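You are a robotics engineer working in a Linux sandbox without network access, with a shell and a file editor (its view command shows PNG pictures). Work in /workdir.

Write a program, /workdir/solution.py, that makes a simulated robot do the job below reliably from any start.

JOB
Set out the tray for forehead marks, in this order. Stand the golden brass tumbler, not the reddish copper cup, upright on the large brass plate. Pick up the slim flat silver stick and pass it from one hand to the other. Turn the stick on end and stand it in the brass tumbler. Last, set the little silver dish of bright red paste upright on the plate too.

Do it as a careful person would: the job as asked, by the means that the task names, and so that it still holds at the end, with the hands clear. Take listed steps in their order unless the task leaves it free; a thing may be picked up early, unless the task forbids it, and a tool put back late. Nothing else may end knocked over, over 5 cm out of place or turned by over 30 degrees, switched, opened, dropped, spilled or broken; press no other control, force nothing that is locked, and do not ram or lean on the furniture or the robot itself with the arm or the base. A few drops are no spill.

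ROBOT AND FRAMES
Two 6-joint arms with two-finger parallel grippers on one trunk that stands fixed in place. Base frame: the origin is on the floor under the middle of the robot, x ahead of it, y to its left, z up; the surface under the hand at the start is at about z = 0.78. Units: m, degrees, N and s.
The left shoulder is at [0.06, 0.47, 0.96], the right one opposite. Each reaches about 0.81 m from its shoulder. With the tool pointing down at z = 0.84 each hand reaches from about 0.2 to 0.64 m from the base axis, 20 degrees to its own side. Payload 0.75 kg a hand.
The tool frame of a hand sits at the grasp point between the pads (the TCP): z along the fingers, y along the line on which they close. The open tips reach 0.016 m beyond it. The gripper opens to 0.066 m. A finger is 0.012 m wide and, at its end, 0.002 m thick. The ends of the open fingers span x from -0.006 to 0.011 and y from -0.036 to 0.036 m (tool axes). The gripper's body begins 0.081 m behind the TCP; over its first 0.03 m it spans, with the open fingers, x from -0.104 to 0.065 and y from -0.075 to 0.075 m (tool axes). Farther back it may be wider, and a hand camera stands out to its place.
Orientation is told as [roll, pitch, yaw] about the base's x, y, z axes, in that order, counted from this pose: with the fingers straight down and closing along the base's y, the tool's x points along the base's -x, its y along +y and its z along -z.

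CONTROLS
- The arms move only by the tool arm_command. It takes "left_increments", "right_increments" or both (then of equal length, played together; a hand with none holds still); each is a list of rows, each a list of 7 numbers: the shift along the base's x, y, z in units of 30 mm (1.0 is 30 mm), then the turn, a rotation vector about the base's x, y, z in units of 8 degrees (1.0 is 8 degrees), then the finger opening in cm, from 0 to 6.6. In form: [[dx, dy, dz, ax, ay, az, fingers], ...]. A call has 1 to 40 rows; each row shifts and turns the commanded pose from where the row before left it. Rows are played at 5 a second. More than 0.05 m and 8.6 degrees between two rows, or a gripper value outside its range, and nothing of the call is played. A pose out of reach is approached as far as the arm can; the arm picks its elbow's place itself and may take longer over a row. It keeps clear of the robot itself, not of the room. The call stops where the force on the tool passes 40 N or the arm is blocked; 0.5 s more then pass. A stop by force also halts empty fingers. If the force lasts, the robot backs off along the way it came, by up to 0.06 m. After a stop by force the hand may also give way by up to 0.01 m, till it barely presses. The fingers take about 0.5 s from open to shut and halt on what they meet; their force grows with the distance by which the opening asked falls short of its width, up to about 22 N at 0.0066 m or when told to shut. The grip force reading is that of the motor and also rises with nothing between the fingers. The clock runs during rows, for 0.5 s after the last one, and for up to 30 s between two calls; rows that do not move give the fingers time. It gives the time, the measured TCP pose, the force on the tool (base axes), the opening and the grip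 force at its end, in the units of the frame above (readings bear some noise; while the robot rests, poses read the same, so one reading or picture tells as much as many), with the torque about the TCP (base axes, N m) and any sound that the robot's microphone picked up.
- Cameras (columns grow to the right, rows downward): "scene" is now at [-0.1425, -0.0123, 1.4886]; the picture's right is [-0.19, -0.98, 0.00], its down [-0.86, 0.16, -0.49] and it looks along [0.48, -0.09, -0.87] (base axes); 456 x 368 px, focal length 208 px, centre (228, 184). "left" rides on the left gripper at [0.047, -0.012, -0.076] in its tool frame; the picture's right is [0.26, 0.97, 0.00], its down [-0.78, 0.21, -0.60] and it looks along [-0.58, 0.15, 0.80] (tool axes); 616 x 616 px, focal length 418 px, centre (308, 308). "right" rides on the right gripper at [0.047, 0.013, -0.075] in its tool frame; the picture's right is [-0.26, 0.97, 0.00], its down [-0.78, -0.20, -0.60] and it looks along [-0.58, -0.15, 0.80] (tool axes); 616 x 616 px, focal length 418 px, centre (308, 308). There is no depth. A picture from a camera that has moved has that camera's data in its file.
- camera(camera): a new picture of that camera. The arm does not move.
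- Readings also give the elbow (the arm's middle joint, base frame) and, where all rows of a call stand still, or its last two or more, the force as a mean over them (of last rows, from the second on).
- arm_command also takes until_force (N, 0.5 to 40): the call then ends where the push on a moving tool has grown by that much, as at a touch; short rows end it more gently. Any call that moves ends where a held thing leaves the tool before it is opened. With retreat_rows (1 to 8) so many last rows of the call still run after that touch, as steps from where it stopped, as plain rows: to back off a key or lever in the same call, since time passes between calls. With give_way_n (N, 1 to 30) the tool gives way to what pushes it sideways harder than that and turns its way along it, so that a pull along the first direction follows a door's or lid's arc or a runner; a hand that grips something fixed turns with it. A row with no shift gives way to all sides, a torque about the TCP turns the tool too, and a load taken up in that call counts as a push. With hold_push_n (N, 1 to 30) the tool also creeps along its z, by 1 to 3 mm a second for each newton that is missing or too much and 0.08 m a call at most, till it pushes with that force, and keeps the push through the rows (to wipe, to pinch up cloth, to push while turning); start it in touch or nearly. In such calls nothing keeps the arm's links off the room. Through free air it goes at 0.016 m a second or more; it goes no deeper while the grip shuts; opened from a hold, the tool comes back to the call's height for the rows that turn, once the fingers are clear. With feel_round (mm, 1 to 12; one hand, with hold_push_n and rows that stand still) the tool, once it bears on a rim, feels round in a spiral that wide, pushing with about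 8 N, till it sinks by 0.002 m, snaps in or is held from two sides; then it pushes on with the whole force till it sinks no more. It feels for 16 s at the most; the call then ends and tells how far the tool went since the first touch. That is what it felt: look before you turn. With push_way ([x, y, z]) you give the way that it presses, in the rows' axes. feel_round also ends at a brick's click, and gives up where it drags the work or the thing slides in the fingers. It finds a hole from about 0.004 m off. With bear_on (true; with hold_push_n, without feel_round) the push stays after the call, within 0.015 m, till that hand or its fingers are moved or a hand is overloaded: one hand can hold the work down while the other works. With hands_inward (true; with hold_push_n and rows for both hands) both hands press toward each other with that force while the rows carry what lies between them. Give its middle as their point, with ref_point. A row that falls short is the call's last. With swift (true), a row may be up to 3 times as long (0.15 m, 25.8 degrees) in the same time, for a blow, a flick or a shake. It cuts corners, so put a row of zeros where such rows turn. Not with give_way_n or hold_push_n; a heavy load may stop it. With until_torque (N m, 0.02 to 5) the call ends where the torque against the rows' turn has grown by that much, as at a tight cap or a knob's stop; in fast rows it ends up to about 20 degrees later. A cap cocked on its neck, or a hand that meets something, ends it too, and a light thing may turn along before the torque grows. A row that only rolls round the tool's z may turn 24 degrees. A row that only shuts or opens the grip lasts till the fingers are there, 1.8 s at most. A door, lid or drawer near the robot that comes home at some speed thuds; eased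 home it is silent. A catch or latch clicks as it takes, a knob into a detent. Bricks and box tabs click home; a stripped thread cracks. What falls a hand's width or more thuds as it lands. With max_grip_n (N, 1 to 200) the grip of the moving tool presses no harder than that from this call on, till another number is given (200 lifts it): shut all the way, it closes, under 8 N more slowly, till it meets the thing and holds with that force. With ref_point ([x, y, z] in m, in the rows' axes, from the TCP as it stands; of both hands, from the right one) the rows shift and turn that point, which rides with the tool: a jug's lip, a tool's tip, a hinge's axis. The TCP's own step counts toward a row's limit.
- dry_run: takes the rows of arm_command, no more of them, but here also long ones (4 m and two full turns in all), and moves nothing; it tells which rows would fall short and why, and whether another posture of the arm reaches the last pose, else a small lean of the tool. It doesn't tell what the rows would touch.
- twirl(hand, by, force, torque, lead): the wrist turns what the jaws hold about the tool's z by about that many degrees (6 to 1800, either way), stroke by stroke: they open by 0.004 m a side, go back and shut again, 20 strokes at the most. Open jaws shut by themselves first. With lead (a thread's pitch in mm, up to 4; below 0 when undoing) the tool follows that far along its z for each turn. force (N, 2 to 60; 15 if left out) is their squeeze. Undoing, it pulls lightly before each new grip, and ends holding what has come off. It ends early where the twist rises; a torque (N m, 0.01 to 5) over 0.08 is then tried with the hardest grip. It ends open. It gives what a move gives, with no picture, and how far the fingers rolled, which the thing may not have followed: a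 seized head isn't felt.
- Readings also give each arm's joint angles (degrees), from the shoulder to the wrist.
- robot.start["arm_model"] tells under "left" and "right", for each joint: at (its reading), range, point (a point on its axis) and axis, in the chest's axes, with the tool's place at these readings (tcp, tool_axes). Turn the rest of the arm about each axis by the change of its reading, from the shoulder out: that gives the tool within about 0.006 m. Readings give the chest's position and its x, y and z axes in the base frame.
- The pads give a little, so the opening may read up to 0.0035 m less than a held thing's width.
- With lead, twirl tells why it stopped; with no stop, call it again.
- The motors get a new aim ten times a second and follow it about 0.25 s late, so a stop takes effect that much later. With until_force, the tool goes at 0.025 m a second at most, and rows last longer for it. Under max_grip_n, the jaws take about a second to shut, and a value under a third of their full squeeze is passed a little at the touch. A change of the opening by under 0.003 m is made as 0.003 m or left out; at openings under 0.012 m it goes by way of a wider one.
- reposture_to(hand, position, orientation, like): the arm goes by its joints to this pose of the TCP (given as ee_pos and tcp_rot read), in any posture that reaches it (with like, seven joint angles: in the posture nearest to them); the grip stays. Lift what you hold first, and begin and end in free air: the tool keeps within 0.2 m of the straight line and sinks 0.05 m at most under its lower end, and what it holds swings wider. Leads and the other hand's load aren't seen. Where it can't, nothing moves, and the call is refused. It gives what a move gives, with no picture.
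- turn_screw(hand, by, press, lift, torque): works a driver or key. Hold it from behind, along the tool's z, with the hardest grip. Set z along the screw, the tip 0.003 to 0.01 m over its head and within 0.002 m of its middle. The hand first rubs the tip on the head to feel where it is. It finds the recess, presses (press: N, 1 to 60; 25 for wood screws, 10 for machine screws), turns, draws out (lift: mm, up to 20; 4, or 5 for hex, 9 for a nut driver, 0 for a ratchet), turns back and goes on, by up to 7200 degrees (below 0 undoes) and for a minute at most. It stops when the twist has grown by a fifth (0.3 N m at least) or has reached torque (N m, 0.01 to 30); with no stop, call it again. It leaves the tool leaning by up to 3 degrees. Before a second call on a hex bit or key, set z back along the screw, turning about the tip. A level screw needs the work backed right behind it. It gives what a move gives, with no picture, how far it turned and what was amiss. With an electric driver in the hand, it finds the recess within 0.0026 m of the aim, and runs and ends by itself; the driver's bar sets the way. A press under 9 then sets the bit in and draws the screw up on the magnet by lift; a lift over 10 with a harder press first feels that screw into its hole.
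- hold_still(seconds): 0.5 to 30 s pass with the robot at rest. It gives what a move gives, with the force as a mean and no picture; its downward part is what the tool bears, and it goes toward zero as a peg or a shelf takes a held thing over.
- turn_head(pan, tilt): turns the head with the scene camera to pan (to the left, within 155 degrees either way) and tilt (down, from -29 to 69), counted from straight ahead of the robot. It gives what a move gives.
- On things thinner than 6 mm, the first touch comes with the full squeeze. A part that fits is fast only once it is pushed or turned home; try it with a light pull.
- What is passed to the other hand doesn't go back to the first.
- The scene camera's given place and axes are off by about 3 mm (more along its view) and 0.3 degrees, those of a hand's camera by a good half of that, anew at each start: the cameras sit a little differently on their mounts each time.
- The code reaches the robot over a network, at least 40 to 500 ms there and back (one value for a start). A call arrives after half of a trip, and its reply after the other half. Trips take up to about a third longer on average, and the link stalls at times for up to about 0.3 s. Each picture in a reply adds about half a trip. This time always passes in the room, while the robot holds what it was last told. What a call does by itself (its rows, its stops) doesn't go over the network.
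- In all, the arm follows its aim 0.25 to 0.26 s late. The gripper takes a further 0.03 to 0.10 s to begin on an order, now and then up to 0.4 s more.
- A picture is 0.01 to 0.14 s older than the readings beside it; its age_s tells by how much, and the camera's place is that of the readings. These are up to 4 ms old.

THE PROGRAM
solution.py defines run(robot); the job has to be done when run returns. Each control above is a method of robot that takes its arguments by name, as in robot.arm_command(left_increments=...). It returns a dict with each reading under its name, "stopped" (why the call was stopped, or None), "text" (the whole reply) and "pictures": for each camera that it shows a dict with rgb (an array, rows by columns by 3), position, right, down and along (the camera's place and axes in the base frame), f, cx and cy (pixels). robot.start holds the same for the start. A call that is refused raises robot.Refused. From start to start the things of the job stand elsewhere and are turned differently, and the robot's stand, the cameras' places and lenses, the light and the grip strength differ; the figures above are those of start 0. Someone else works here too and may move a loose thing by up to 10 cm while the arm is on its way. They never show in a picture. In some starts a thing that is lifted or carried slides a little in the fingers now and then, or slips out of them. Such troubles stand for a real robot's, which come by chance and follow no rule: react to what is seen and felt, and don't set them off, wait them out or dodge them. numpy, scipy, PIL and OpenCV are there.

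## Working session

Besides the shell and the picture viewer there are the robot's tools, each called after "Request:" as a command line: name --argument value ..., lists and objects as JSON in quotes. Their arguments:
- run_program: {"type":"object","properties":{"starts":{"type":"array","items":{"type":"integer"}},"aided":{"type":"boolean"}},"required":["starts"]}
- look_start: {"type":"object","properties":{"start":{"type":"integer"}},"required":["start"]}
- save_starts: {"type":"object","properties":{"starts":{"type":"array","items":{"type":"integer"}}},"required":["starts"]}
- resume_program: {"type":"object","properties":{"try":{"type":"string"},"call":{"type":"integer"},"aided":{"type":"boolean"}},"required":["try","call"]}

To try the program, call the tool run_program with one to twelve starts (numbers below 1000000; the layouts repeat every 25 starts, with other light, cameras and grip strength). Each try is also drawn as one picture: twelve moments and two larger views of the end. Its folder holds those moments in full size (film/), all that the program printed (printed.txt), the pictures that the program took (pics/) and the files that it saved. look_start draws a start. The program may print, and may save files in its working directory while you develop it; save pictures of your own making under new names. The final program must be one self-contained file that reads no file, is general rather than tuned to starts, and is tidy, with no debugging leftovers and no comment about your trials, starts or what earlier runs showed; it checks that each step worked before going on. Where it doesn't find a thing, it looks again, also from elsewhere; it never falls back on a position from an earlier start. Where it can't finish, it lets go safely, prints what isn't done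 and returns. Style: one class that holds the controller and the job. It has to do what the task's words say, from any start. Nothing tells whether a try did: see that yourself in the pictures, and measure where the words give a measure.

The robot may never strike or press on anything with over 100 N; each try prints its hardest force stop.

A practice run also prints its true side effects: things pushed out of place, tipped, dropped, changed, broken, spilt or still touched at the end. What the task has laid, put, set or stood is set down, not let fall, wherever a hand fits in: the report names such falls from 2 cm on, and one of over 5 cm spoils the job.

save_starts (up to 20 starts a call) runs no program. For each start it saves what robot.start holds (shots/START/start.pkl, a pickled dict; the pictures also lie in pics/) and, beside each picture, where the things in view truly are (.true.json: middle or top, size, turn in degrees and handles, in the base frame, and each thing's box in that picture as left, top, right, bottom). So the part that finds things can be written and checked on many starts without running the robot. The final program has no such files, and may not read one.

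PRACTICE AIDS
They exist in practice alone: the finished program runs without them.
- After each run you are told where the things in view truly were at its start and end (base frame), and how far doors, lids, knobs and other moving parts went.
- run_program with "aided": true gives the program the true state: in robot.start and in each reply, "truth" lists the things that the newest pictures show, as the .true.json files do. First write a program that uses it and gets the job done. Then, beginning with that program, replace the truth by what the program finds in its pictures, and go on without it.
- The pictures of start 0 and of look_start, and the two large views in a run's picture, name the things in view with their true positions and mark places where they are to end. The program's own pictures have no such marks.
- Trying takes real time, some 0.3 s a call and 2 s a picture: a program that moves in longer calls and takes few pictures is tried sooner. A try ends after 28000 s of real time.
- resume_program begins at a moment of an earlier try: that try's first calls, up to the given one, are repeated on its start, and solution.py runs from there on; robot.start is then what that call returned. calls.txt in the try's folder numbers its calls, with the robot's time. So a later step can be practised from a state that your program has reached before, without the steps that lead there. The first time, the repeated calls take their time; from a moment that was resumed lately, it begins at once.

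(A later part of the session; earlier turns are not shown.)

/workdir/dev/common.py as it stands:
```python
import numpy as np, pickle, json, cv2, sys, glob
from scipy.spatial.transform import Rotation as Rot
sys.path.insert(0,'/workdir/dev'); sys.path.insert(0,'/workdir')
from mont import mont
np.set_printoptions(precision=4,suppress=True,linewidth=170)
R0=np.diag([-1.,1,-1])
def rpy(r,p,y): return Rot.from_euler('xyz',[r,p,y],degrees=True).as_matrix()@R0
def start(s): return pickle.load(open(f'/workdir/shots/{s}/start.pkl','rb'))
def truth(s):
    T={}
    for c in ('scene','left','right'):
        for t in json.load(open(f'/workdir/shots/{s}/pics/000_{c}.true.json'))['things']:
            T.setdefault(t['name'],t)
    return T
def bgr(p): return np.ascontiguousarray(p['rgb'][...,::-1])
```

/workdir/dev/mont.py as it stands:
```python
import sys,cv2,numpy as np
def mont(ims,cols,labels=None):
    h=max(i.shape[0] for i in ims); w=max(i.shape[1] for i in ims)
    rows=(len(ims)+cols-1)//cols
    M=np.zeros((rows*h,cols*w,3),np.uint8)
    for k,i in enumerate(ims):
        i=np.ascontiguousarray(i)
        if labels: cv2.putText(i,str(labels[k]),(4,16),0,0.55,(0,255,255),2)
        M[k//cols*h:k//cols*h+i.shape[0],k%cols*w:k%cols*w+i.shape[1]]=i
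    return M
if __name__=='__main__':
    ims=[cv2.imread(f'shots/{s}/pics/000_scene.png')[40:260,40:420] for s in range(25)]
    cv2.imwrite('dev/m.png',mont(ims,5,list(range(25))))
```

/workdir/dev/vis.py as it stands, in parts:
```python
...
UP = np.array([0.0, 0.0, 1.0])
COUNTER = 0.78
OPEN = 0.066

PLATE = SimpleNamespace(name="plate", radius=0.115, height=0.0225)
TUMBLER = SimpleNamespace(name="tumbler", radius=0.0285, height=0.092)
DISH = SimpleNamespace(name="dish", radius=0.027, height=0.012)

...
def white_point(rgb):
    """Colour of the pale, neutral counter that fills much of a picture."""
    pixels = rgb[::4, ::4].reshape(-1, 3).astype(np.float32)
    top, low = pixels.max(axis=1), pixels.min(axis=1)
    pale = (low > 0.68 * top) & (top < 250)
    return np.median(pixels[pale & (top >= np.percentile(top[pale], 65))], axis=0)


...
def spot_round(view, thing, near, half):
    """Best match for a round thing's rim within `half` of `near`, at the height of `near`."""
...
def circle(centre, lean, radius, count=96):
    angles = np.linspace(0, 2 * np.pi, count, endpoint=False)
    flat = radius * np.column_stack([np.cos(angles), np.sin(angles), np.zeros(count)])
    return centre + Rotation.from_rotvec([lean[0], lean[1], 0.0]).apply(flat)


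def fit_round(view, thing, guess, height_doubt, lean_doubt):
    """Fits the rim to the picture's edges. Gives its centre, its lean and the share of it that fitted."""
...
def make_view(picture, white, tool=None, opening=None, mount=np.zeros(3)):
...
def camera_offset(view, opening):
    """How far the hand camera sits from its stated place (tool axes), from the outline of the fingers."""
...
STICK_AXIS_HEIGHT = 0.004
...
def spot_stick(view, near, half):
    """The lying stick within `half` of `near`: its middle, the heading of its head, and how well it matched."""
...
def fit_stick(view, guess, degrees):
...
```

```bash
cd /workdir
cat > dev/job.py <<'E'
FINGERTIPS = np.array([0.003, 0.0, 0.016])
SHOULDER = {"left": np.array([0.06, 0.47, 0.96]), "right": np.array([0.06, -0.47, 0.96])}
PARK = {"left": np.array([0.27, 0.27, 1.04]), "right": np.array([0.27, -0.27, 1.04])}
PLATE_FLOOR = 0.008


def orientation(yaw, tilt):
    """Tool axes with the camera facing `yaw` and the fingers leaning that way by `tilt` from straight down."""
    return Rotation.from_euler("yz", [-tilt, yaw], degrees=True).as_matrix() @ np.diag([-1.0, 1.0, -1.0])


def level(heading):
    return np.array([np.cos(np.radians(heading)), np.sin(np.radians(heading)), 0.0])


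def heading_of(vector):
    return np.degrees(np.arctan2(vector[1], vector[0]))


def apart(a, b):
    return np.linalg.norm((a - b)[:2])


class Setback(Exception):
    """A step did not work out and has to be tried afresh."""


class TrayJob:
    def __init__(self, robot):
        self.robot = robot
        self.readings = robot.start
        self.angles = {hand: np.zeros(2) for hand in SHOULDER}
        self.opening = {hand: OPEN for hand in SHOULDER}
        self.white = {name: white_point(picture["rgb"]) for name, picture in robot.start["pictures"].items()}
        self.mount = {hand: np.zeros(3) for hand in SHOULDER}
        for hand in SHOULDER:
            self.mount[hand] = camera_offset(self.view_of(hand, robot.start["pictures"][hand]), self.width(hand))[0]

    # Moving

    def position(self, hand):
        return np.array(self.readings[hand + "_ee_pos"])

    def rotation(self, hand):
        turn = Rotation.from_euler("xyz", self.readings[hand + "_tcp_rot"], degrees=True)
        return turn.as_matrix() @ orientation(0, 0)

    def width(self, hand):
        return self.readings[hand + "_grip_width"]

    def play(self, hand, steps):
        """Plays steps of (shift in m, turn in degrees)."""
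        for first in range(0, len(steps), 40):
            rows = [[*(np.asarray(step[:3]) / 0.03), *(np.asarray(step[3:]) / 8), 100 * self.opening[hand]]
                    for step in steps[first:first + 40]]
            self.readings = self.robot.arm_command(**{hand + "_increments": np.round(rows, 4).tolist()})
            if self.readings["stopped"]:
                raise Setback(self.readings["stopped"])

    def move(self, hand, target, angles=None, speed=0.15, tolerance=0.005):
        """Goes straight to a pose, then makes up for what the soft joints fell short."""
        angles = self.angles[hand] if angles is None else np.array(angles, float)
        for _ in range(4):
            start, before = self.position(hand), self.angles[hand]
            askew = Rotation.from_matrix(self.rotation(hand) @ orientation(*before).T).as_rotvec()
            turn = np.linalg.norm(angles - before) + np.degrees(np.linalg.norm(askew))
            count = int(np.ceil(1.5 * max(np.linalg.norm(target - start) / (0.2 * speed), turn / 8)))
            shares = np.linspace(0, 1, count + 1)
            shares = shares * shares * (3 - 2 * shares)
            turns = Rotation.from_rotvec(np.outer(1 - shares, askew)) * Rotation.from_matrix(
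                [orientation(*(before + share * (angles - before))) for share in shares])
            steps = np.column_stack([np.outer(np.diff(shares), target - start),
                                     (turns[1:] * turns[:-1].inv()).as_rotvec(degrees=True)])
            self.angles[hand] = angles
            self.play(hand, [*steps, np.zeros(6)])
            if np.linalg.norm(target - self.position(hand)) < tolerance:
                break

    def move_tips(self, hand, point, gap=0.0, angles=None, **how):
        """Puts the fingertips `gap` short of a point."""
        axes = orientation(*(self.angles[hand] if angles is None else angles))
        self.move(hand, point - axes @ (FINGERTIPS + [0, 0, gap]), angles, **how)

    def from_tips(self, hand, point):
        """Where a point lies from the fingertips, in the tool's axes."""
        return (point - self.position(hand)) @ self.rotation(hand) - FINGERTIPS

    def grip(self, hand, opening):
        self.opening[hand] = opening
        self.play(hand, np.zeros((4, 6)))

    def touch_down(self, hand, travel):
        """Lowers the hand in small steps till it stops following, then eases off. False if it met nothing."""
        step, start, behind = 0.002, self.position(hand)[2], 0.0
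        while start - self.position(hand)[2] < travel:
            before = self.position(hand)[2]
            self.play(hand, [[0, 0, -step, 0, 0, 0], np.zeros(6)])
            sunk = before - self.position(hand)[2]
            behind = behind + step - sunk if sunk < 0.7 * step else 0.0
            if behind > 0.0034:
                self.play(hand, [[0, 0, behind - 0.0005, 0, 0, 0]])
                return True
        return False

    def park(self, hand):
        here = self.position(hand)
        if here[2] < 0.95:
            self.move(hand, np.r_[here[:2], 0.97], tolerance=0.02)
        self.move(hand, PARK[hand], tolerance=0.03, speed=0.2)

    # Looking

    def view_of(self, camera, picture):
        if camera == "scene":
            return make_view(picture, self.white[camera])
        tool = (self.position(camera), self.rotation(camera))
        return make_view(picture, self.white[camera], tool, self.width(camera), self.mount[camera])

    def look(self, camera):
        return self.view_of(camera, self.robot.camera(camera=camera)["pictures"][camera])

    def see(self, view, thing, near, half):
        """The rim of a round thing in one view, or None."""
        guess, score = spot_round(view, thing, near, half)
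        if score < thing.least_score:
            return None
        doubts = (0.01, 0.05) if hasattr(view, "tool") else (0.002, 0.005)
        fit = fit_round(view, thing, guess, *doubts)
        return fit if fit.support > 0.35 else None

    def find(self, thing):
        fit = self.see(self.look("scene"), thing, np.array([0.4, 0.05, COUNTER + thing.height]), 0.45)
        if fit is None:
            raise Setback(f"the {thing.name} is not to be seen")
        return fit.centre

    def survey_plate(self, hand, spot, angles):
        """Where this hand, held over `spot`, finds the middle of the plate's floor."""
        self.move_tips(hand, np.r_[spot[:2], 0.95] - 0.07 * level(angles[0]), angles=angles, tolerance=0.015)
        view = self.look(hand)
        fit = self.see(view, PLATE, self.plate, 0.12)
        if fit is None:
            raise Setback("the plate is not where it was")
        upright = Rotation.from_rotvec([*-fit.lean, 0.0])
        return view.tcp + upright.apply(fit.centre - view.tcp) + (PLATE_FLOOR - PLATE.height) * UP, view

    # Round things

    def close_in(self, hand, thing, rim, angles):
        """Brings the open fingertips to just over the rim, centred on it."""
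        self.move_tips(hand, rim, 0.06, angles, tolerance=0.012)
        gap, half = 0.06, 0.12
        for _ in range(10):
            fit = self.see(self.look(hand), thing, rim, half)
            if fit is None:
                raise Setback(f"the {thing.name} is not where it was")
            rim, half = fit.centre, 0.04
            off = self.from_tips(hand, rim)
            if gap < 0.01 and abs(off[0]) < 0.003 and abs(off[1]) < 0.0013:
                return rim
            if np.hypot(*off[:2]) < 0.4 * gap:
                gap = max(0.007, gap - 0.035)
            self.move_tips(hand, rim, gap, speed=0.08, tolerance=0.002 if gap < 0.01 else 0.005)
        raise Setback(f"the fingers do not line up with the {thing.name}")

    def place_tumbler(self):
        self.plate = self.find(PLATE)
        yaw = heading_of(self.plate - SHOULDER["left"])
        shift = -0.038 * level(yaw)
        angles = (yaw, 18.0)
        floor, _ = self.survey_plate("left", self.plate + shift, angles)
        self.park("left")
        rim = self.close_in("left", TUMBLER, self.find(TUMBLER), angles)
        self.move_tips("left", rim, -0.02, speed=0.05, tolerance=0.003)
        self.look("left")
        self.grip("left", 0.046)
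        lift = 0.043 * UP
        self.move("left", self.position("left") + lift, speed=0.08)
        self.look("left")
        goal = floor + shift + TUMBLER.height * UP
        self.move_tips("left", goal + 0.035 * UP, -0.02, speed=0.12)
        self.look("left")
        self.move_tips("left", goal + 0.008 * UP, -0.02, speed=0.05, tolerance=0.003)
        self.touch_down("left", 0.025)
        self.grip("left", OPEN)
        self.move_tips("left", goal, 0.06, speed=0.08, tolerance=0.02)
        self.tumbler = self.see(self.look("left"), TUMBLER, goal, 0.05).centre
        self.park("left")

    def pick_stick(self):
        hand = "right"
        self.move(hand, np.array([0.24, -0.19, 1.02]), (0, 0), tolerance=0.02)
        view = self.look(hand)
        centre, heading, _ = spot_stick(view, np.array([0.37, -0.2, COUNTER + STICK_AXIS_HEIGHT]), 0.2)
        stick = self.cheat(fit_stick(view, centre, heading))
        self.opening[hand] = 0.05
        self.move_tips(hand, stick.centre - 0.03 * stick.axis, 0.09, (self.wrist_yaw(hand, stick.heading), 0), tolerance=0.015)
        view = self.look(hand)
        stick = fit_stick(view, *spot_stick(view, stick.centre, 0.1)[:2])
        self.opening[hand] = 0.028
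        for gap in (0.04, 0.014):
            point = stick.centre + (stick.length / 2 - 0.053) * stick.axis
            self.move_tips(hand, point, gap, (self.wrist_yaw(hand, stick.heading), 0), speed=0.08, tolerance=0.004)
            stick = fit_stick(self.look(hand), stick.centre, stick.heading)
        point = stick.centre + (stick.length / 2 - 0.053) * stick.axis
        self.move_tips(hand, point, 0.005, speed=0.08, tolerance=0.004)
        self.touch_down(hand, 0.03)
        view = self.look(hand)
        stick = fit_stick(view, np.r_[stick.centre[:2], view.tcp[2] - 0.012], stick.heading)
        head = self.from_tips(hand, stick.centre + (stick.length / 2 - 0.007) * stick.axis) * [1, 0, 1] + FINGERTIPS
        self.grip(hand, 0.0)
        self.move(hand, self.position(hand) + 0.06 * UP, speed=0.08)
        self.look(hand)
        return head

    def wrist_yaw(self, hand, heading):
        """The yaw nearest to `heading` that the wrist can turn to."""
        arm = heading_of(self.position(hand) - SHOULDER[hand])
        return arm + np.clip((heading - arm + 180) % 360 - 180, -165, 165)

    def pass_stick(self, head):
        place = np.array([0.34, -0.09, 0.92])
        self.move("right", place - orientation(90, 38) @ head, (90, 38), speed=0.1)
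        head = self.position("right") + self.rotation("right") @ head
        self.opening["left"] = 0.04
        for gap in (0.06, 0.03, 0.01):
            self.move_tips("left", head, gap, (-90, 52), tolerance=0.003)
            self.look("left")
        self.look("right")
        self.move_tips("left", head, -0.012, tolerance=0.003)
        self.look("left")
        self.grip("left", 0.0)
        self.look("left")
        self.grip("right", 0.03)
        self.move("right", self.position("right") - 0.07 * self.rotation("right")[:, 2], speed=0.08, tolerance=0.02)
        self.park("right")

    def stand_stick(self):
        angles = (heading_of(self.tumbler - SHOULDER["left"]), 10)
        self.look("left")
        self.move("left", np.array([0.33, -0.02, 1.0]), angles, speed=0.1)
        self.look("left")
        self.move_tips("left", self.tumbler, 0.12, speed=0.1)
        self.look("left")
        self.move_tips("left", self.tumbler, 0.1, speed=0.1)
        self.look("left")
        self.look("scene")

    def run(self):
        for hand in SHOULDER:
            self.park(hand)
        self.place_tumbler()
        self.pass_stick(self.pick_stick())
        self.stand_stick()


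def run(robot):
    TrayJob(robot).run()
E
cat > dev/dbg.py <<'E'


# ---- development logging (not part of the final program) ----
import pickle, sys, traceback, zlib
np.set_printoptions(precision=4, suppress=True, linewidth=200)
_LOG = []
def _who(n=2):
    f = sys._getframe(n); names = []
    while f and len(names) < 3:
        if f.f_code.co_name not in ('w', 'look', 'play', '<listcomp>'): names.append(f.f_code.co_name)
        f = f.f_back
    return '<'.join(names[:2])
def _fmt(r):
    if isinstance(r, SimpleNamespace):
        return '{' + ' '.join(f'{k}={_fmt(v)}' for k, v in vars(r).items() if k not in ('found', 'axis') and np.size(v) < 5) + '}'
    if isinstance(r, (float, np.floating)): return '%.3f' % r
    if isinstance(r, tuple): return '(' + ', '.join(_fmt(x) for x in r) + ')'
    return str(r)
def _wrapf(name):
    if name not in globals(): return
    f = globals()[name]
    def w(*a, **k):
        r = f(*a, **k); print('     ', name, getattr(a[1], 'name', ''), _fmt(r)); return r
    globals()[name] = w
for _n in ('spot_round', 'fit_round', 'spot_stick', 'fit_stick', 'fit_head', 'fit_hanging', 'fit_lying'): _wrapf(_n)
_view_of = TrayJob.view_of
def w(self, camera, picture):
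    v = _view_of(self, camera, picture)
    h = camera != 'scene'
    _LOG.append(dict(camera=camera, who=_who(), pic={k: x for k, x in picture.items() if k != 'rgb'}, png=cv2.imencode('.png', picture['rgb'][..., ::-1])[1], white=self.white[camera],
                     tool=(v.tcp, v.tool) if h else None, opening=self.width(camera) if h else None, mount=self.mount[camera] if h else np.zeros(3),
                     readings={k: x for k, x in self.readings.items() if k not in ('pictures', 'text')}))
    print('  PIC', len(_LOG) - 1, camera, _who()); return v
TrayJob.view_of = w
_play = TrayJob.play
def w(self, hand, steps, *a, **k):
    try: _play(self, hand, steps, *a, **k)
    finally:
        r = self.readings
        print('%6.1f' % r['clock'], hand[0], _who(), len(steps), np.round(np.sum(steps, axis=0)[:3] * 1e3, 1), '->', np.round(self.position(hand) * 1e3, 1), 'w%.1f' % (self.width(hand) * 1e3), 'g', r[hand + '_grasp_force'], 'F', r[hand + '_force'], r['stopped'] or '',
              *[l for l in r['text'].split('\n') if not l.startswith(('left', 'right', 'clock', 'chest', 'head', 'stopped'))])
TrayJob.play = w
def _cheat(self, s):
    t = [t for t in self.robot.start.get('truth', []) if 'stick' in t['name']]
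    if t:
        s.centre = np.array(t[0]['centre']); s.heading = t[0]['yaw'] + 180; s.axis = level(s.heading)
    return s
TrayJob.cheat = _cheat
_run = run
def run(robot):
    try: _run(robot)
    except Exception: print(traceback.format_exc())
    finally: pickle.dump(_LOG, open('log.pkl', 'wb'))
E
cat > dev/build.py <<'E'
import sys
s=open('/workdir/dev/vis.py').read()+'\n\n'+open('/workdir/dev/job.py').read()
if 'dbg' in sys.argv: s+=open('/workdir/dev/dbg.py').read()
open('/workdir/solution.py','w').write(s); compile(s,'solution.py','exec')
E
python3 - <<'E'
s=open('/workdir/dev/vis.py').read()
s=s.replace('radius=0.115, height=0.0225)','radius=0.1143, height=0.0225, least_score=0.45)').replace('height=0.092)','height=0.092, least_score=0.6)').replace('radius=0.027, height=0.012)','radius=0.0257, height=0.011, least_score=0.45)')
open('/workdir/dev/vis.py','w').write(s)
E
cat >> dev/common.py <<'E'
def runlog(r):
    return pickle.load(open(glob.glob(f'/workdir/runs/{r}*')[0]+'/log.pkl','rb'))
def img(e): return cv2.imdecode(e['png'],1)
def view(e):
    import vis
    return vis.make_view(dict(e['pic'],rgb=img(e)[...,::-1]),e['white'],e['tool'],e['opening'],e['mount'])
def dots(im,U,c=(255,255,0),r=1):
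    for u in np.reshape(U,(-1,2)): cv2.circle(im,tuple(np.round(u).astype(int).tolist()),r,c,-1)
E
cat > dev/show.py <<'E'
# show.py size cols run:idx,idx ...
from common import *
size,cols=int(sys.argv[1]),int(sys.argv[2]); ims=[];lab=[]
for a in sys.argv[3:]:
    r,ix=a.split(':'); L=runlog(r)
    for i in ix.split(','):
        im=img(L[int(i)])
        if im.shape[0]<400: im=im[20:260,108:348]
        ims.append(cv2.resize(im,(size,size),interpolation=cv2.INTER_AREA if im.shape[0]>size else cv2.INTER_CUBIC)); lab.append(r+':'+i)
cv2.imwrite('/workdir/dev/m.png',mont(ims,cols,lab))
E
python3 dev/build.py dbg
```

```text
(no output)
```

Request:
run_program --starts '[0]' --aided true

```text
start 0: the program ran to its end; ended at 122 s after 87 calls; force stops 0; side effects: none; picture: runs/005_start0/film.png
truly, at the start (base frame, m): brass tumbler middle [0.329, 0.238, 0.826], turned -179.0 degrees; brass offering plate middle [0.319, 0.026, 0.792], turned 175.0 degrees; silver tilak stick middle [0.406, -0.168, 0.784], turned 171.0 degrees; kumkum paste dish middle [0.433, -0.273, 0.786], turned -27.0 degrees; steel water jug middle [0.55, 0.12, 0.843], turned -90.0 degrees; soap paste dish middle [0.51, 0.222, 0.787], turned -90.0 degrees; copper cup middle [0.54, 0.0, 0.818], turned -90.0 degrees; white tube rack middle [0.517, 0.425, 0.9], turned -88.0 degrees; sponge middle [0.55, -0.18, 0.796]; shallow white basket middle [0.517, 0.425, 0.953], turned -88.0 degrees
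truly, at the end (base frame, m): brass tumbler middle [0.286, 0.05, 0.831], turned -179.0 degrees; brass offering plate middle [0.319, 0.026, 0.792], turned 175.0 degrees; silver tilak stick middle [0.365, -0.169, 0.784], turned -84.0 degrees; kumkum paste dish middle [0.433, -0.273, 0.786], turned -27.0 degrees; steel water jug middle [0.55, 0.12, 0.843], turned -90.0 degrees; copper cup middle [0.54, 0.0, 0.818], turned -90.0 degrees; soap paste dish middle [0.51, 0.222, 0.787], turned -90.0 degrees; sponge middle [0.55, -0.18, 0.796]; white tube rack middle [0.517, 0.425, 0.9], turned -88.0 degrees; shallow white basket middle [0.517, 0.425, 0.953], turned -88.0 degrees
truly, parts that move: casket lid turns from 0 (shut) to 105 (open) degrees: -0 at the start, -0 to -0 on the way, -0 at the end
0.389  -0.1636  0.7849] heading=347.000 length=0.098 match=0.291 margin=0.012 whole=False}
  78.4 r grip<pick_stick 4 [0. 0. 0.] -> [ 414.2 -172.5  797. ] w11.0 g 21.8 F [-3.6, -2.6, 7.9] 
  80.6 r move<pick_stick 7 [ 0.  0. 60.] -> [ 408.8 -178.2  833.5] w11.0 g 22.1 F [-1.4, -1.7, -9.8] 
  82.2 r move<pick_stick 4 [ 5.4  5.7 23.5] -> [ 415.3 -172.3  855.9] w11.0 g 21.9 F [-1.7, -1.6, -9.5] 
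  PIC 17 right pick_stick<run
  87.8 r move<pass_stick 22 [-75.3  62.5  63.8] -> [ 342.1 -105.4  936.7] w11.0 g 22.1 F [-8.3, -5.4, -1.7] 
  89.2 r move<pass_stick 3 [ -2.1  -4.4 -17. ] -> [ 343.3 -109.4  920.5] w11.0 g 21.7 F [8.0, 5.4, 1.9] 
  93.4 l move<move_tips 17 [  70.9 -298.1  -86.4] -> [342.2 -27.  968.9] w40.0 g 0.0 F [-11.9, 13.5, -0.4] 
  94.6 l move<move_tips 2 [ 1.1 -4.6  1.2] -> [342.7 -32.2 970.7] w40.0 g 0.1 F [-9.8, 15.4, 0.0] 
  PIC 18 left pass_stick<run
  96.4 l move<move_tips 3 [  0.6 -23.  -19.1] -> [342.6 -54.9 949.9] w40.0 g 0.0 F [-10.4, 16.0, 0.3] 
  PIC 19 left pass_stick<run
  98.1 l move<move_tips 2 [  0.7 -16.1 -10.6] -> [343.  -71.2 938.9] w40.0 g 0.1 F [-9.5, 15.1, 2.0] 
  PIC 20 left pass_stick<run
  PIC 21 right pass_stick<run
 100.4 l move<move_tips 3 [  0.3 -17.1 -13.1] -> [343.4 -88.2 925.2] w40.0 g 0.2 F [-10.1, 16.3, 2.3] 
  PIC 22 left pass_stick<run
 102.6 l grip<pass_stick 4 [0. 0. 0.] -> [343.8 -89.1 925.9] w0.0 g 16.9 F [-11.8, 14.2, 1.8] 
  PIC 23 left pass_stick<run
 104.9 r grip<pass_stick 4 [0. 0. 0.] -> [ 342.3 -109.4  919.3] w30.0 g 0.1 F [4.6, 2.0, 0.0] 
 107.3 r move<pass_stick 8 [  0.1 -43.4  54.9] -> [ 342.2 -151.1  966.9] w30.0 g 0.2 F [5.7, 6.0, -7.2] 
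 109.5 r move<park 7 [ -72.2 -118.9   73.1] -> [ 273.3 -269.4 1048.9] w30.0 g 0.1 F [13.5, 8.0, 3.1] 
  PIC 24 left stand_stick<run
 112.9 l move<stand_stick 11 [-13.9  69.8  73.8] -> [ 331.6  -20.2 1001.7] w0.0 g 17.3 F [-13.5, 26.0, -9.2] 
  PIC 25 left stand_stick<run
 116.0 l move<move_tips 9 [-59.9  84.   12.8] -> [ 273.8   61.7 1004.8] w0.0 g 17.2 F [10.0, -19.1, 4.2] 
 117.1 l move<move_tips 2 [-2.1  2.1  9.7] -> [ 270.7   62.9 1014. ] w0.0 g 17.6 F [9.6, -18.2, 4.7] 
  PIC 26 left stand_stick<run
 119.0 l move<move_tips 3 [  2.6  -2.2 -19.2] -> [ 271.9   60.8 1002. ] w0.0 g 16.8 F [6.1, -11.1, 5.8] 
 120.2 l move<move_tips 2 [ 1.4 -0.1 -7.2] -> [ 272.1   61.  1001.6] w0.0 g 16.8 F [2.5, -5.8, 5.4] 
 121.3 l move<move_tips 2 [ 1.2 -0.3 -6.8] -> [272.9  61.6 996.7] w0.0 g 17.5 F [-3.5, 5.1, 0.5] 
  PIC 27 left stand_stick<run
  PIC 28 scene stand_stick<run
```

```bash
cd /workdir; head -95 runs/005_start0/printed.txt | cut -c1-140 | sed 's/<place_tumbler//; s/<pick_stick//; s/move<move_tips/mv/'; python3 dev/show.py 400 5 005:4,8,9,10,11,13,14,15,16,17
```

```text
  PIC 0 left __init__<run
  PIC 1 right __init__<run
   2.4 l move<park 8 [  4.9 151.  -53.4] -> [ 269.2  269.2 1038.9] w66.0 g 0.0 F [10.9, -11.0, 5.9] 
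   4.8 r move<park 8 [   0.8 -161.6  -57.8] -> [ 272.2 -269.8 1038.6] w66.0 g 0.1 F [10.5, 11.4, 6.2] 
  PIC 2 scene find
      spot_round plate ([0.3102 0.0255 0.8025], 0.821)
      fit_round plate {centre=[0.3156 0.0218 0.8004] lean=[0.     0.0023] support=0.979 shown=1.000}
   8.6 l mv 13 [  -7.9 -152.1  -72.6] -> [261.3 122.6 971.4] w66.0 g 0.1 F [-3.7, 7.8, 1.5] 
  PIC 3 left survey_plate
      spot_round plate ([0.3156 0.0137 0.8004], 0.690)
      fit_round plate {centre=[0.3128 0.0139 0.8044] lean=[-0.0065 -0.0673] support=0.781 shown=0.792}
  11.5 l move<park 8 [  8.7 147.4  68.6] -> [ 271.3  264.4 1036.8] w66.0 g 0.1 F [10.8, -10.2, 4.3] 
  PIC 4 scene find
      spot_round tumbler ([0.3186 0.2291 0.872 ], 1.467)
      fit_round tumbler {centre=[0.3297 0.2327 0.8713] lean=[-0.0007  0.0011] support=0.646 shown=1.000}
  14.2 l mv 7 [ 48.2 -13.8 -92.3] -> [315.8 253.8 951.6] w66.0 g 0.0 F [0.0, -1.5, 8.1] 
  PIC 5 left close_in
      spot_round tumbler ([0.3338 0.2347 0.8713], 1.500)
      fit_round tumbler {centre=[0.3293 0.237  0.8795] lean=[ 0.0473 -0.0785] support=0.917 shown=1.000}
  16.5 l mv 5 [  8.7  -8.3 -32.2] -> [325.9 247.  917.8] w66.0 g 0.0 F [-1.9, 0.9, 6.4] 
  PIC 6 left close_in
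      spot_round tumbler ([0.3293 0.239  0.8795], 1.497)
      fit_round tumbler {centre=[0.329  0.2371 0.8765] lean=[ 0.0325 -0.0793] support=0.885 shown=1.000}
  18.4 l mv 3 [  1.   -6.2 -18.5] -> [328.6 240.5 901.3] w66.0 g 0.0 F [1.5, -0.2, 8.1] 
  19.6 l mv 2 [-1.7  0.3 -2. ] -> [326.8 240.  898.5] w66.0 g 0.1 F [1.7, -0.9, 6.8] 
  PIC 7 left close_in
      spot_round tumbler ([0.329  0.2392 0.8765], 1.493)
      fit_round tumbler {centre=[0.3289 0.2368 0.8757] lean=[ 0.0277 -0.0731] support=0.885 shown=1.000}
  22.1 l mv 6 [  4.2  -6.7 -25.7] -> [329.9 232.7 873.2] w66.0 g 0.0 F [1.5, 0.0, 7.7] 
  PIC 8 left place_tumbler<run
  24.4 l grip 4 [0. 0. 0.] -> [329.8 231.9 872.5] w58.5 g 22.1 F [4.1, -2.3, 7.6] 
  26.3 l move 6 [ 0.  0. 43.] -> [324.4 236.9 900. ] w58.4 g 22.1 F [1.7, 0.4, -12.5] 
  27.7 l move 3 [ 5.4 -5.  15.5] -> [330.5 231.  914.3] w58.4 g 22.5 F [0.2, -0.9, -11.4] 
  PIC 9 left place_tumbler<run
  31.8 l mv 14 [ -45.8 -186.5   -4.1] -> [289.   45.3 920.5] w58.4 g 22.5 F [-6.5, 16.8, -3.4] 
  33.0 l mv 2 [ -4.3  -0.8 -10.3] -> [284.9  44.5 912.3] w58.4 g 21.7 F [-6.6, 11.7, -0.5] 
  PIC 10 left place_tumbler<run
  35.4 l mv 6 [ -0.2   0.  -29.1] -> [285.9  41.3 885.9] w58.4 g 22.3 F [0.5, -2.6, 4.9] 
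  36.6 l mv 2 [-1.2  3.2 -2.7] -> [284.4  44.  882.4] w58.4 g 22.1 F [1.6, -4.3, 4.0] 
  37.8 l touch_down 2 [ 0.  0. -2.] -> [284.5  43.8 882.1] w58.4 g 22.1 F [1.7, -3.0, 5.8] 
  39.0 l touch_down 2 [ 0.  0. -2.] -> [284.4  44.2 880. ] w58.4 g 22.0 F [2.0, -2.9, 5.4] 
  40.1 l touch_down 2 [ 0.  0. -2.] -> [284.3  44.3 877.5] w58.4 g 22.0 F [1.5, -2.7, 5.0] 
  41.3 l touch_down 2 [ 0.  0. -2.] -> [284.5  43.9 876.9] w58.4 g 21.8 F [3.4, -2.7, 8.4] 
  42.5 l touch_down 2 [ 0.  0. -2.] -> [285.   43.2 876.6] w58.4 g 22.1 F [1.6, -2.0, 9.7] 
  43.7 l touch_down 2 [ 0.  0. -2.] -> [285.3  43.1 876.2] w58.3 g 22.4 F [1.6, -2.0, 10.9] 
  44.7 l touch_down 1 [0.  0.  4.2] -> [285.3  43.1 876.2] w58.3 g 22.2 F [0.9, -0.5, 5.0] 
  46.5 l grip 4 [0. 0. 0.] -> [284.1  44.7 874.7] w66.0 g 0.2 F [0.0, 2.5, 3.8] 
  49.1 l mv 9 [-11.7  21.3  76.6] -> [270.6  68.3 931.9] w66.0 g 0.0 F [1.7, -0.4, -9.1] 
  PIC 11 left place_tumbler<run
      spot_round tumbler ([0.2826 0.0481 0.8781], 1.486)
      fit_round tumbler {centre=[0.2812 0.0455 0.8801] lean=[0.06   0.0252] support=0.885 shown=1.000}
  51.0 l move<park 3 [ 0.   0.  38.1] -> [270.8  67.1 968.7] w66.0 g 0.0 F [-0.7, 0.2, -9.6] 
  53.7 l move<park 10 [ -0.8 202.9  71.3] -> [ 274.5  264.3 1056.5] w66.0 g 0.1 F [9.2, -10.0, 4.6] 
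  55.7 r move 6 [-31.4  81.3 -20.5] -> [ 236.5 -194.4 1023.4] w66.0 g 0.1 F [-6.0, -12.7, -4.2] 
  PIC 12 right pick_stick<run
      spot_stick  ([ 0.4102 -0.1699  0.784 ], 171, 0.160)
      fit_stick  {centre=[ 0.4039 -0.1684  0.784 ] heading=351.000 length=0.103 match=0.691 margin=0.127 whole=True}
  59.6 r mv 11 [ 142.8   30.6 -133.4] -> [ 375.8 -162.3  888.9] w50.0 g 0.0 F [-12.6, -11.4, 2.0] 
  PIC 13 right pick_stick<run
      spot_stick  ([ 0.4149 -0.1694  0.784 ], 171, 0.160)
      fit_stick  {centre=[ 0.4068 -0.1691  0.784 ] heading=351.000 length=0.105 match=0.644 margin=0.089 whole=True}
  62.5 r mv 7 [ 33.4  -7.2 -48.9] -> [ 409.3 -168.8  840.6] w28.1 g 0.0 F [-14.2, -9.9, 2.9] 
  PIC 14 right pick_stick<run
      fit_stick  {centre=[ 0.4106 -0.1684  0.784 ] heading=348.000 length=0.098 match=0.371 margin=0.010 whole=False}
  64.7 r mv 4 [  0.5   0.6 -26.6] -> [ 413.7 -165.6  818. ] w28.1 g 0.1 F [3.0, 2.9, 5.7] 
  65.9 r mv 2 [-3.9 -2.6 -4. ] -> [ 411.1 -168.2  813.9] w28.1 g 0.1 F [1.8, 2.6, 4.2] 
  PIC 15 right pick_stick<run
      fit_stick  {centre=[ 0.4149 -0.1716  0.784 ] heading=345.000 length=0.103 match=0.375 margin=0.039 whole=False}
  67.9 r mv 3 [ 5.1 -3.6 -8.9] -> [ 413.2 -173.5  803. ] w28.1 g 0.1 F [-3.3, -2.6, 4.4] 
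  69.1 r touch_down 2 [ 0.  0. -2.] -> [ 413.  -173.8  801.2] w28.1 g 0.0 F [-3.9, -2.6, 5.0] 
  70.3 r touch_down 2 [ 0.  0. -2.] -> [ 413.7 -173.4  799.3] w28.1 g 0.1 F [0.0, -0.7, 5.8] 
  71.5 r touch_down 2 [ 0.  0. -2.] -> [ 413.5 -173.6  797.8] w28.1 g 0.1 F [-1.6, -1.5, 5.6] 
  72.7 r touch_down 2 [ 0.  0. -2.] -> [ 413.9 -173.1  797. ] w27.6 g 0.1 F [-2.3, -1.9, 9.3] 
  73.8 r touch_down 2 [ 0.  0. -2.] -> [ 414.  -173.   796.9] w27.3 g 0.0 F [-1.3, 0.1, 12.9] 
  75.0 r touch_down 2 [ 0.  0. -2.] -> [ 414.1 -172.8  796.9] w26.9 g 0.1 F [-2.2, -1.2, 15.2] 
  76.0 r touch_down 1 [0.  0.  4.6] -> [ 414.1 -172.8  796.9] w26.9 g 0.1 F [-5.0, -2.6, 9.9] 
  PIC 16 right pick_stick<run
      fit_stick  {centre=[ 0.389  -0.1636  0.7849] heading=347.000 length=0.098 match=0.291 margin=0.012 whole=False}
  78.4 r grip 4 [0. 0. 0.] -> [ 414.2 -172.5  797. ] w11.0 g 21.8 F [-3.6, -2.6, 7.9] 
  80.6 r move 7 [ 0.  0. 60.] -> [ 408.8 -178.2  833.5] w11.0 g 22.1 F [-1.4, -1.7, -9.8] 
  82.2 r move 4 [ 5.4  5.7 23.5] -> [ 415.3 -172.3  855.9] w11.0 g 21.9 F [-1.7, -1.6, -9.5] 
  PIC 17 right pick_stick<run
  87.8 r move<pass_stick 22 [-75.3  62.5  63.8] -> [ 342.1 -105.4  936.7] w11.0 g 22.1 F [-8.3, -5.4, -1.7] 
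  89.2 r move<pass_stick 3 [ -2.1  -4.4 -17. ] -> [ 343.3 -109.4  920.5] w11.0 g 21.7 F [8.0, 5.4, 1.9] 
  93.4 l mv 17 [  70.9 -298.1  -86.4] -> [342.2 -27.  968.9] w40.0 g 0.0 F [-11.9, 13.5, -0.4] 
  94.6 l mv 2 [ 1.1 -4.6  1.2] -> [342.7 -32.2 970.7] w40.0 g 0.1 F [-9.8, 15.4, 0.0] 
  PIC 18 left pass_stick<run
  96.4 l mv 3 [  0.6 -23.  -19.1] -> [342.6 -54.9 949.9] w40.0 g 0.0 F [-10.4, 16.0, 0.3] 
  PIC 19 left pass_stick<run
  98.1 l mv 2 [  0.7 -16.1 -10.6] -> [343.  -71.2 938.9] w40.0 g 0.1 F [-9.5, 15.1, 2.0] 
  PIC 20 left pass_stick<run
  PIC 21 right pass_stick<run
 100.4 l mv 3 [  0.3 -17.1 -13.1] -> [343.4 -88.2 925.2] w40.0 g 0.2 F [-10.1, 16.3, 2.3] 
  PIC 22 left pass_stick<run
 102.6 l grip<pass_stick 4 [0. 0. 0.] -> [343.8 -89.1 925.9] w0.0 g 16.9 F [-11.8, 14.2, 1.8] 
```

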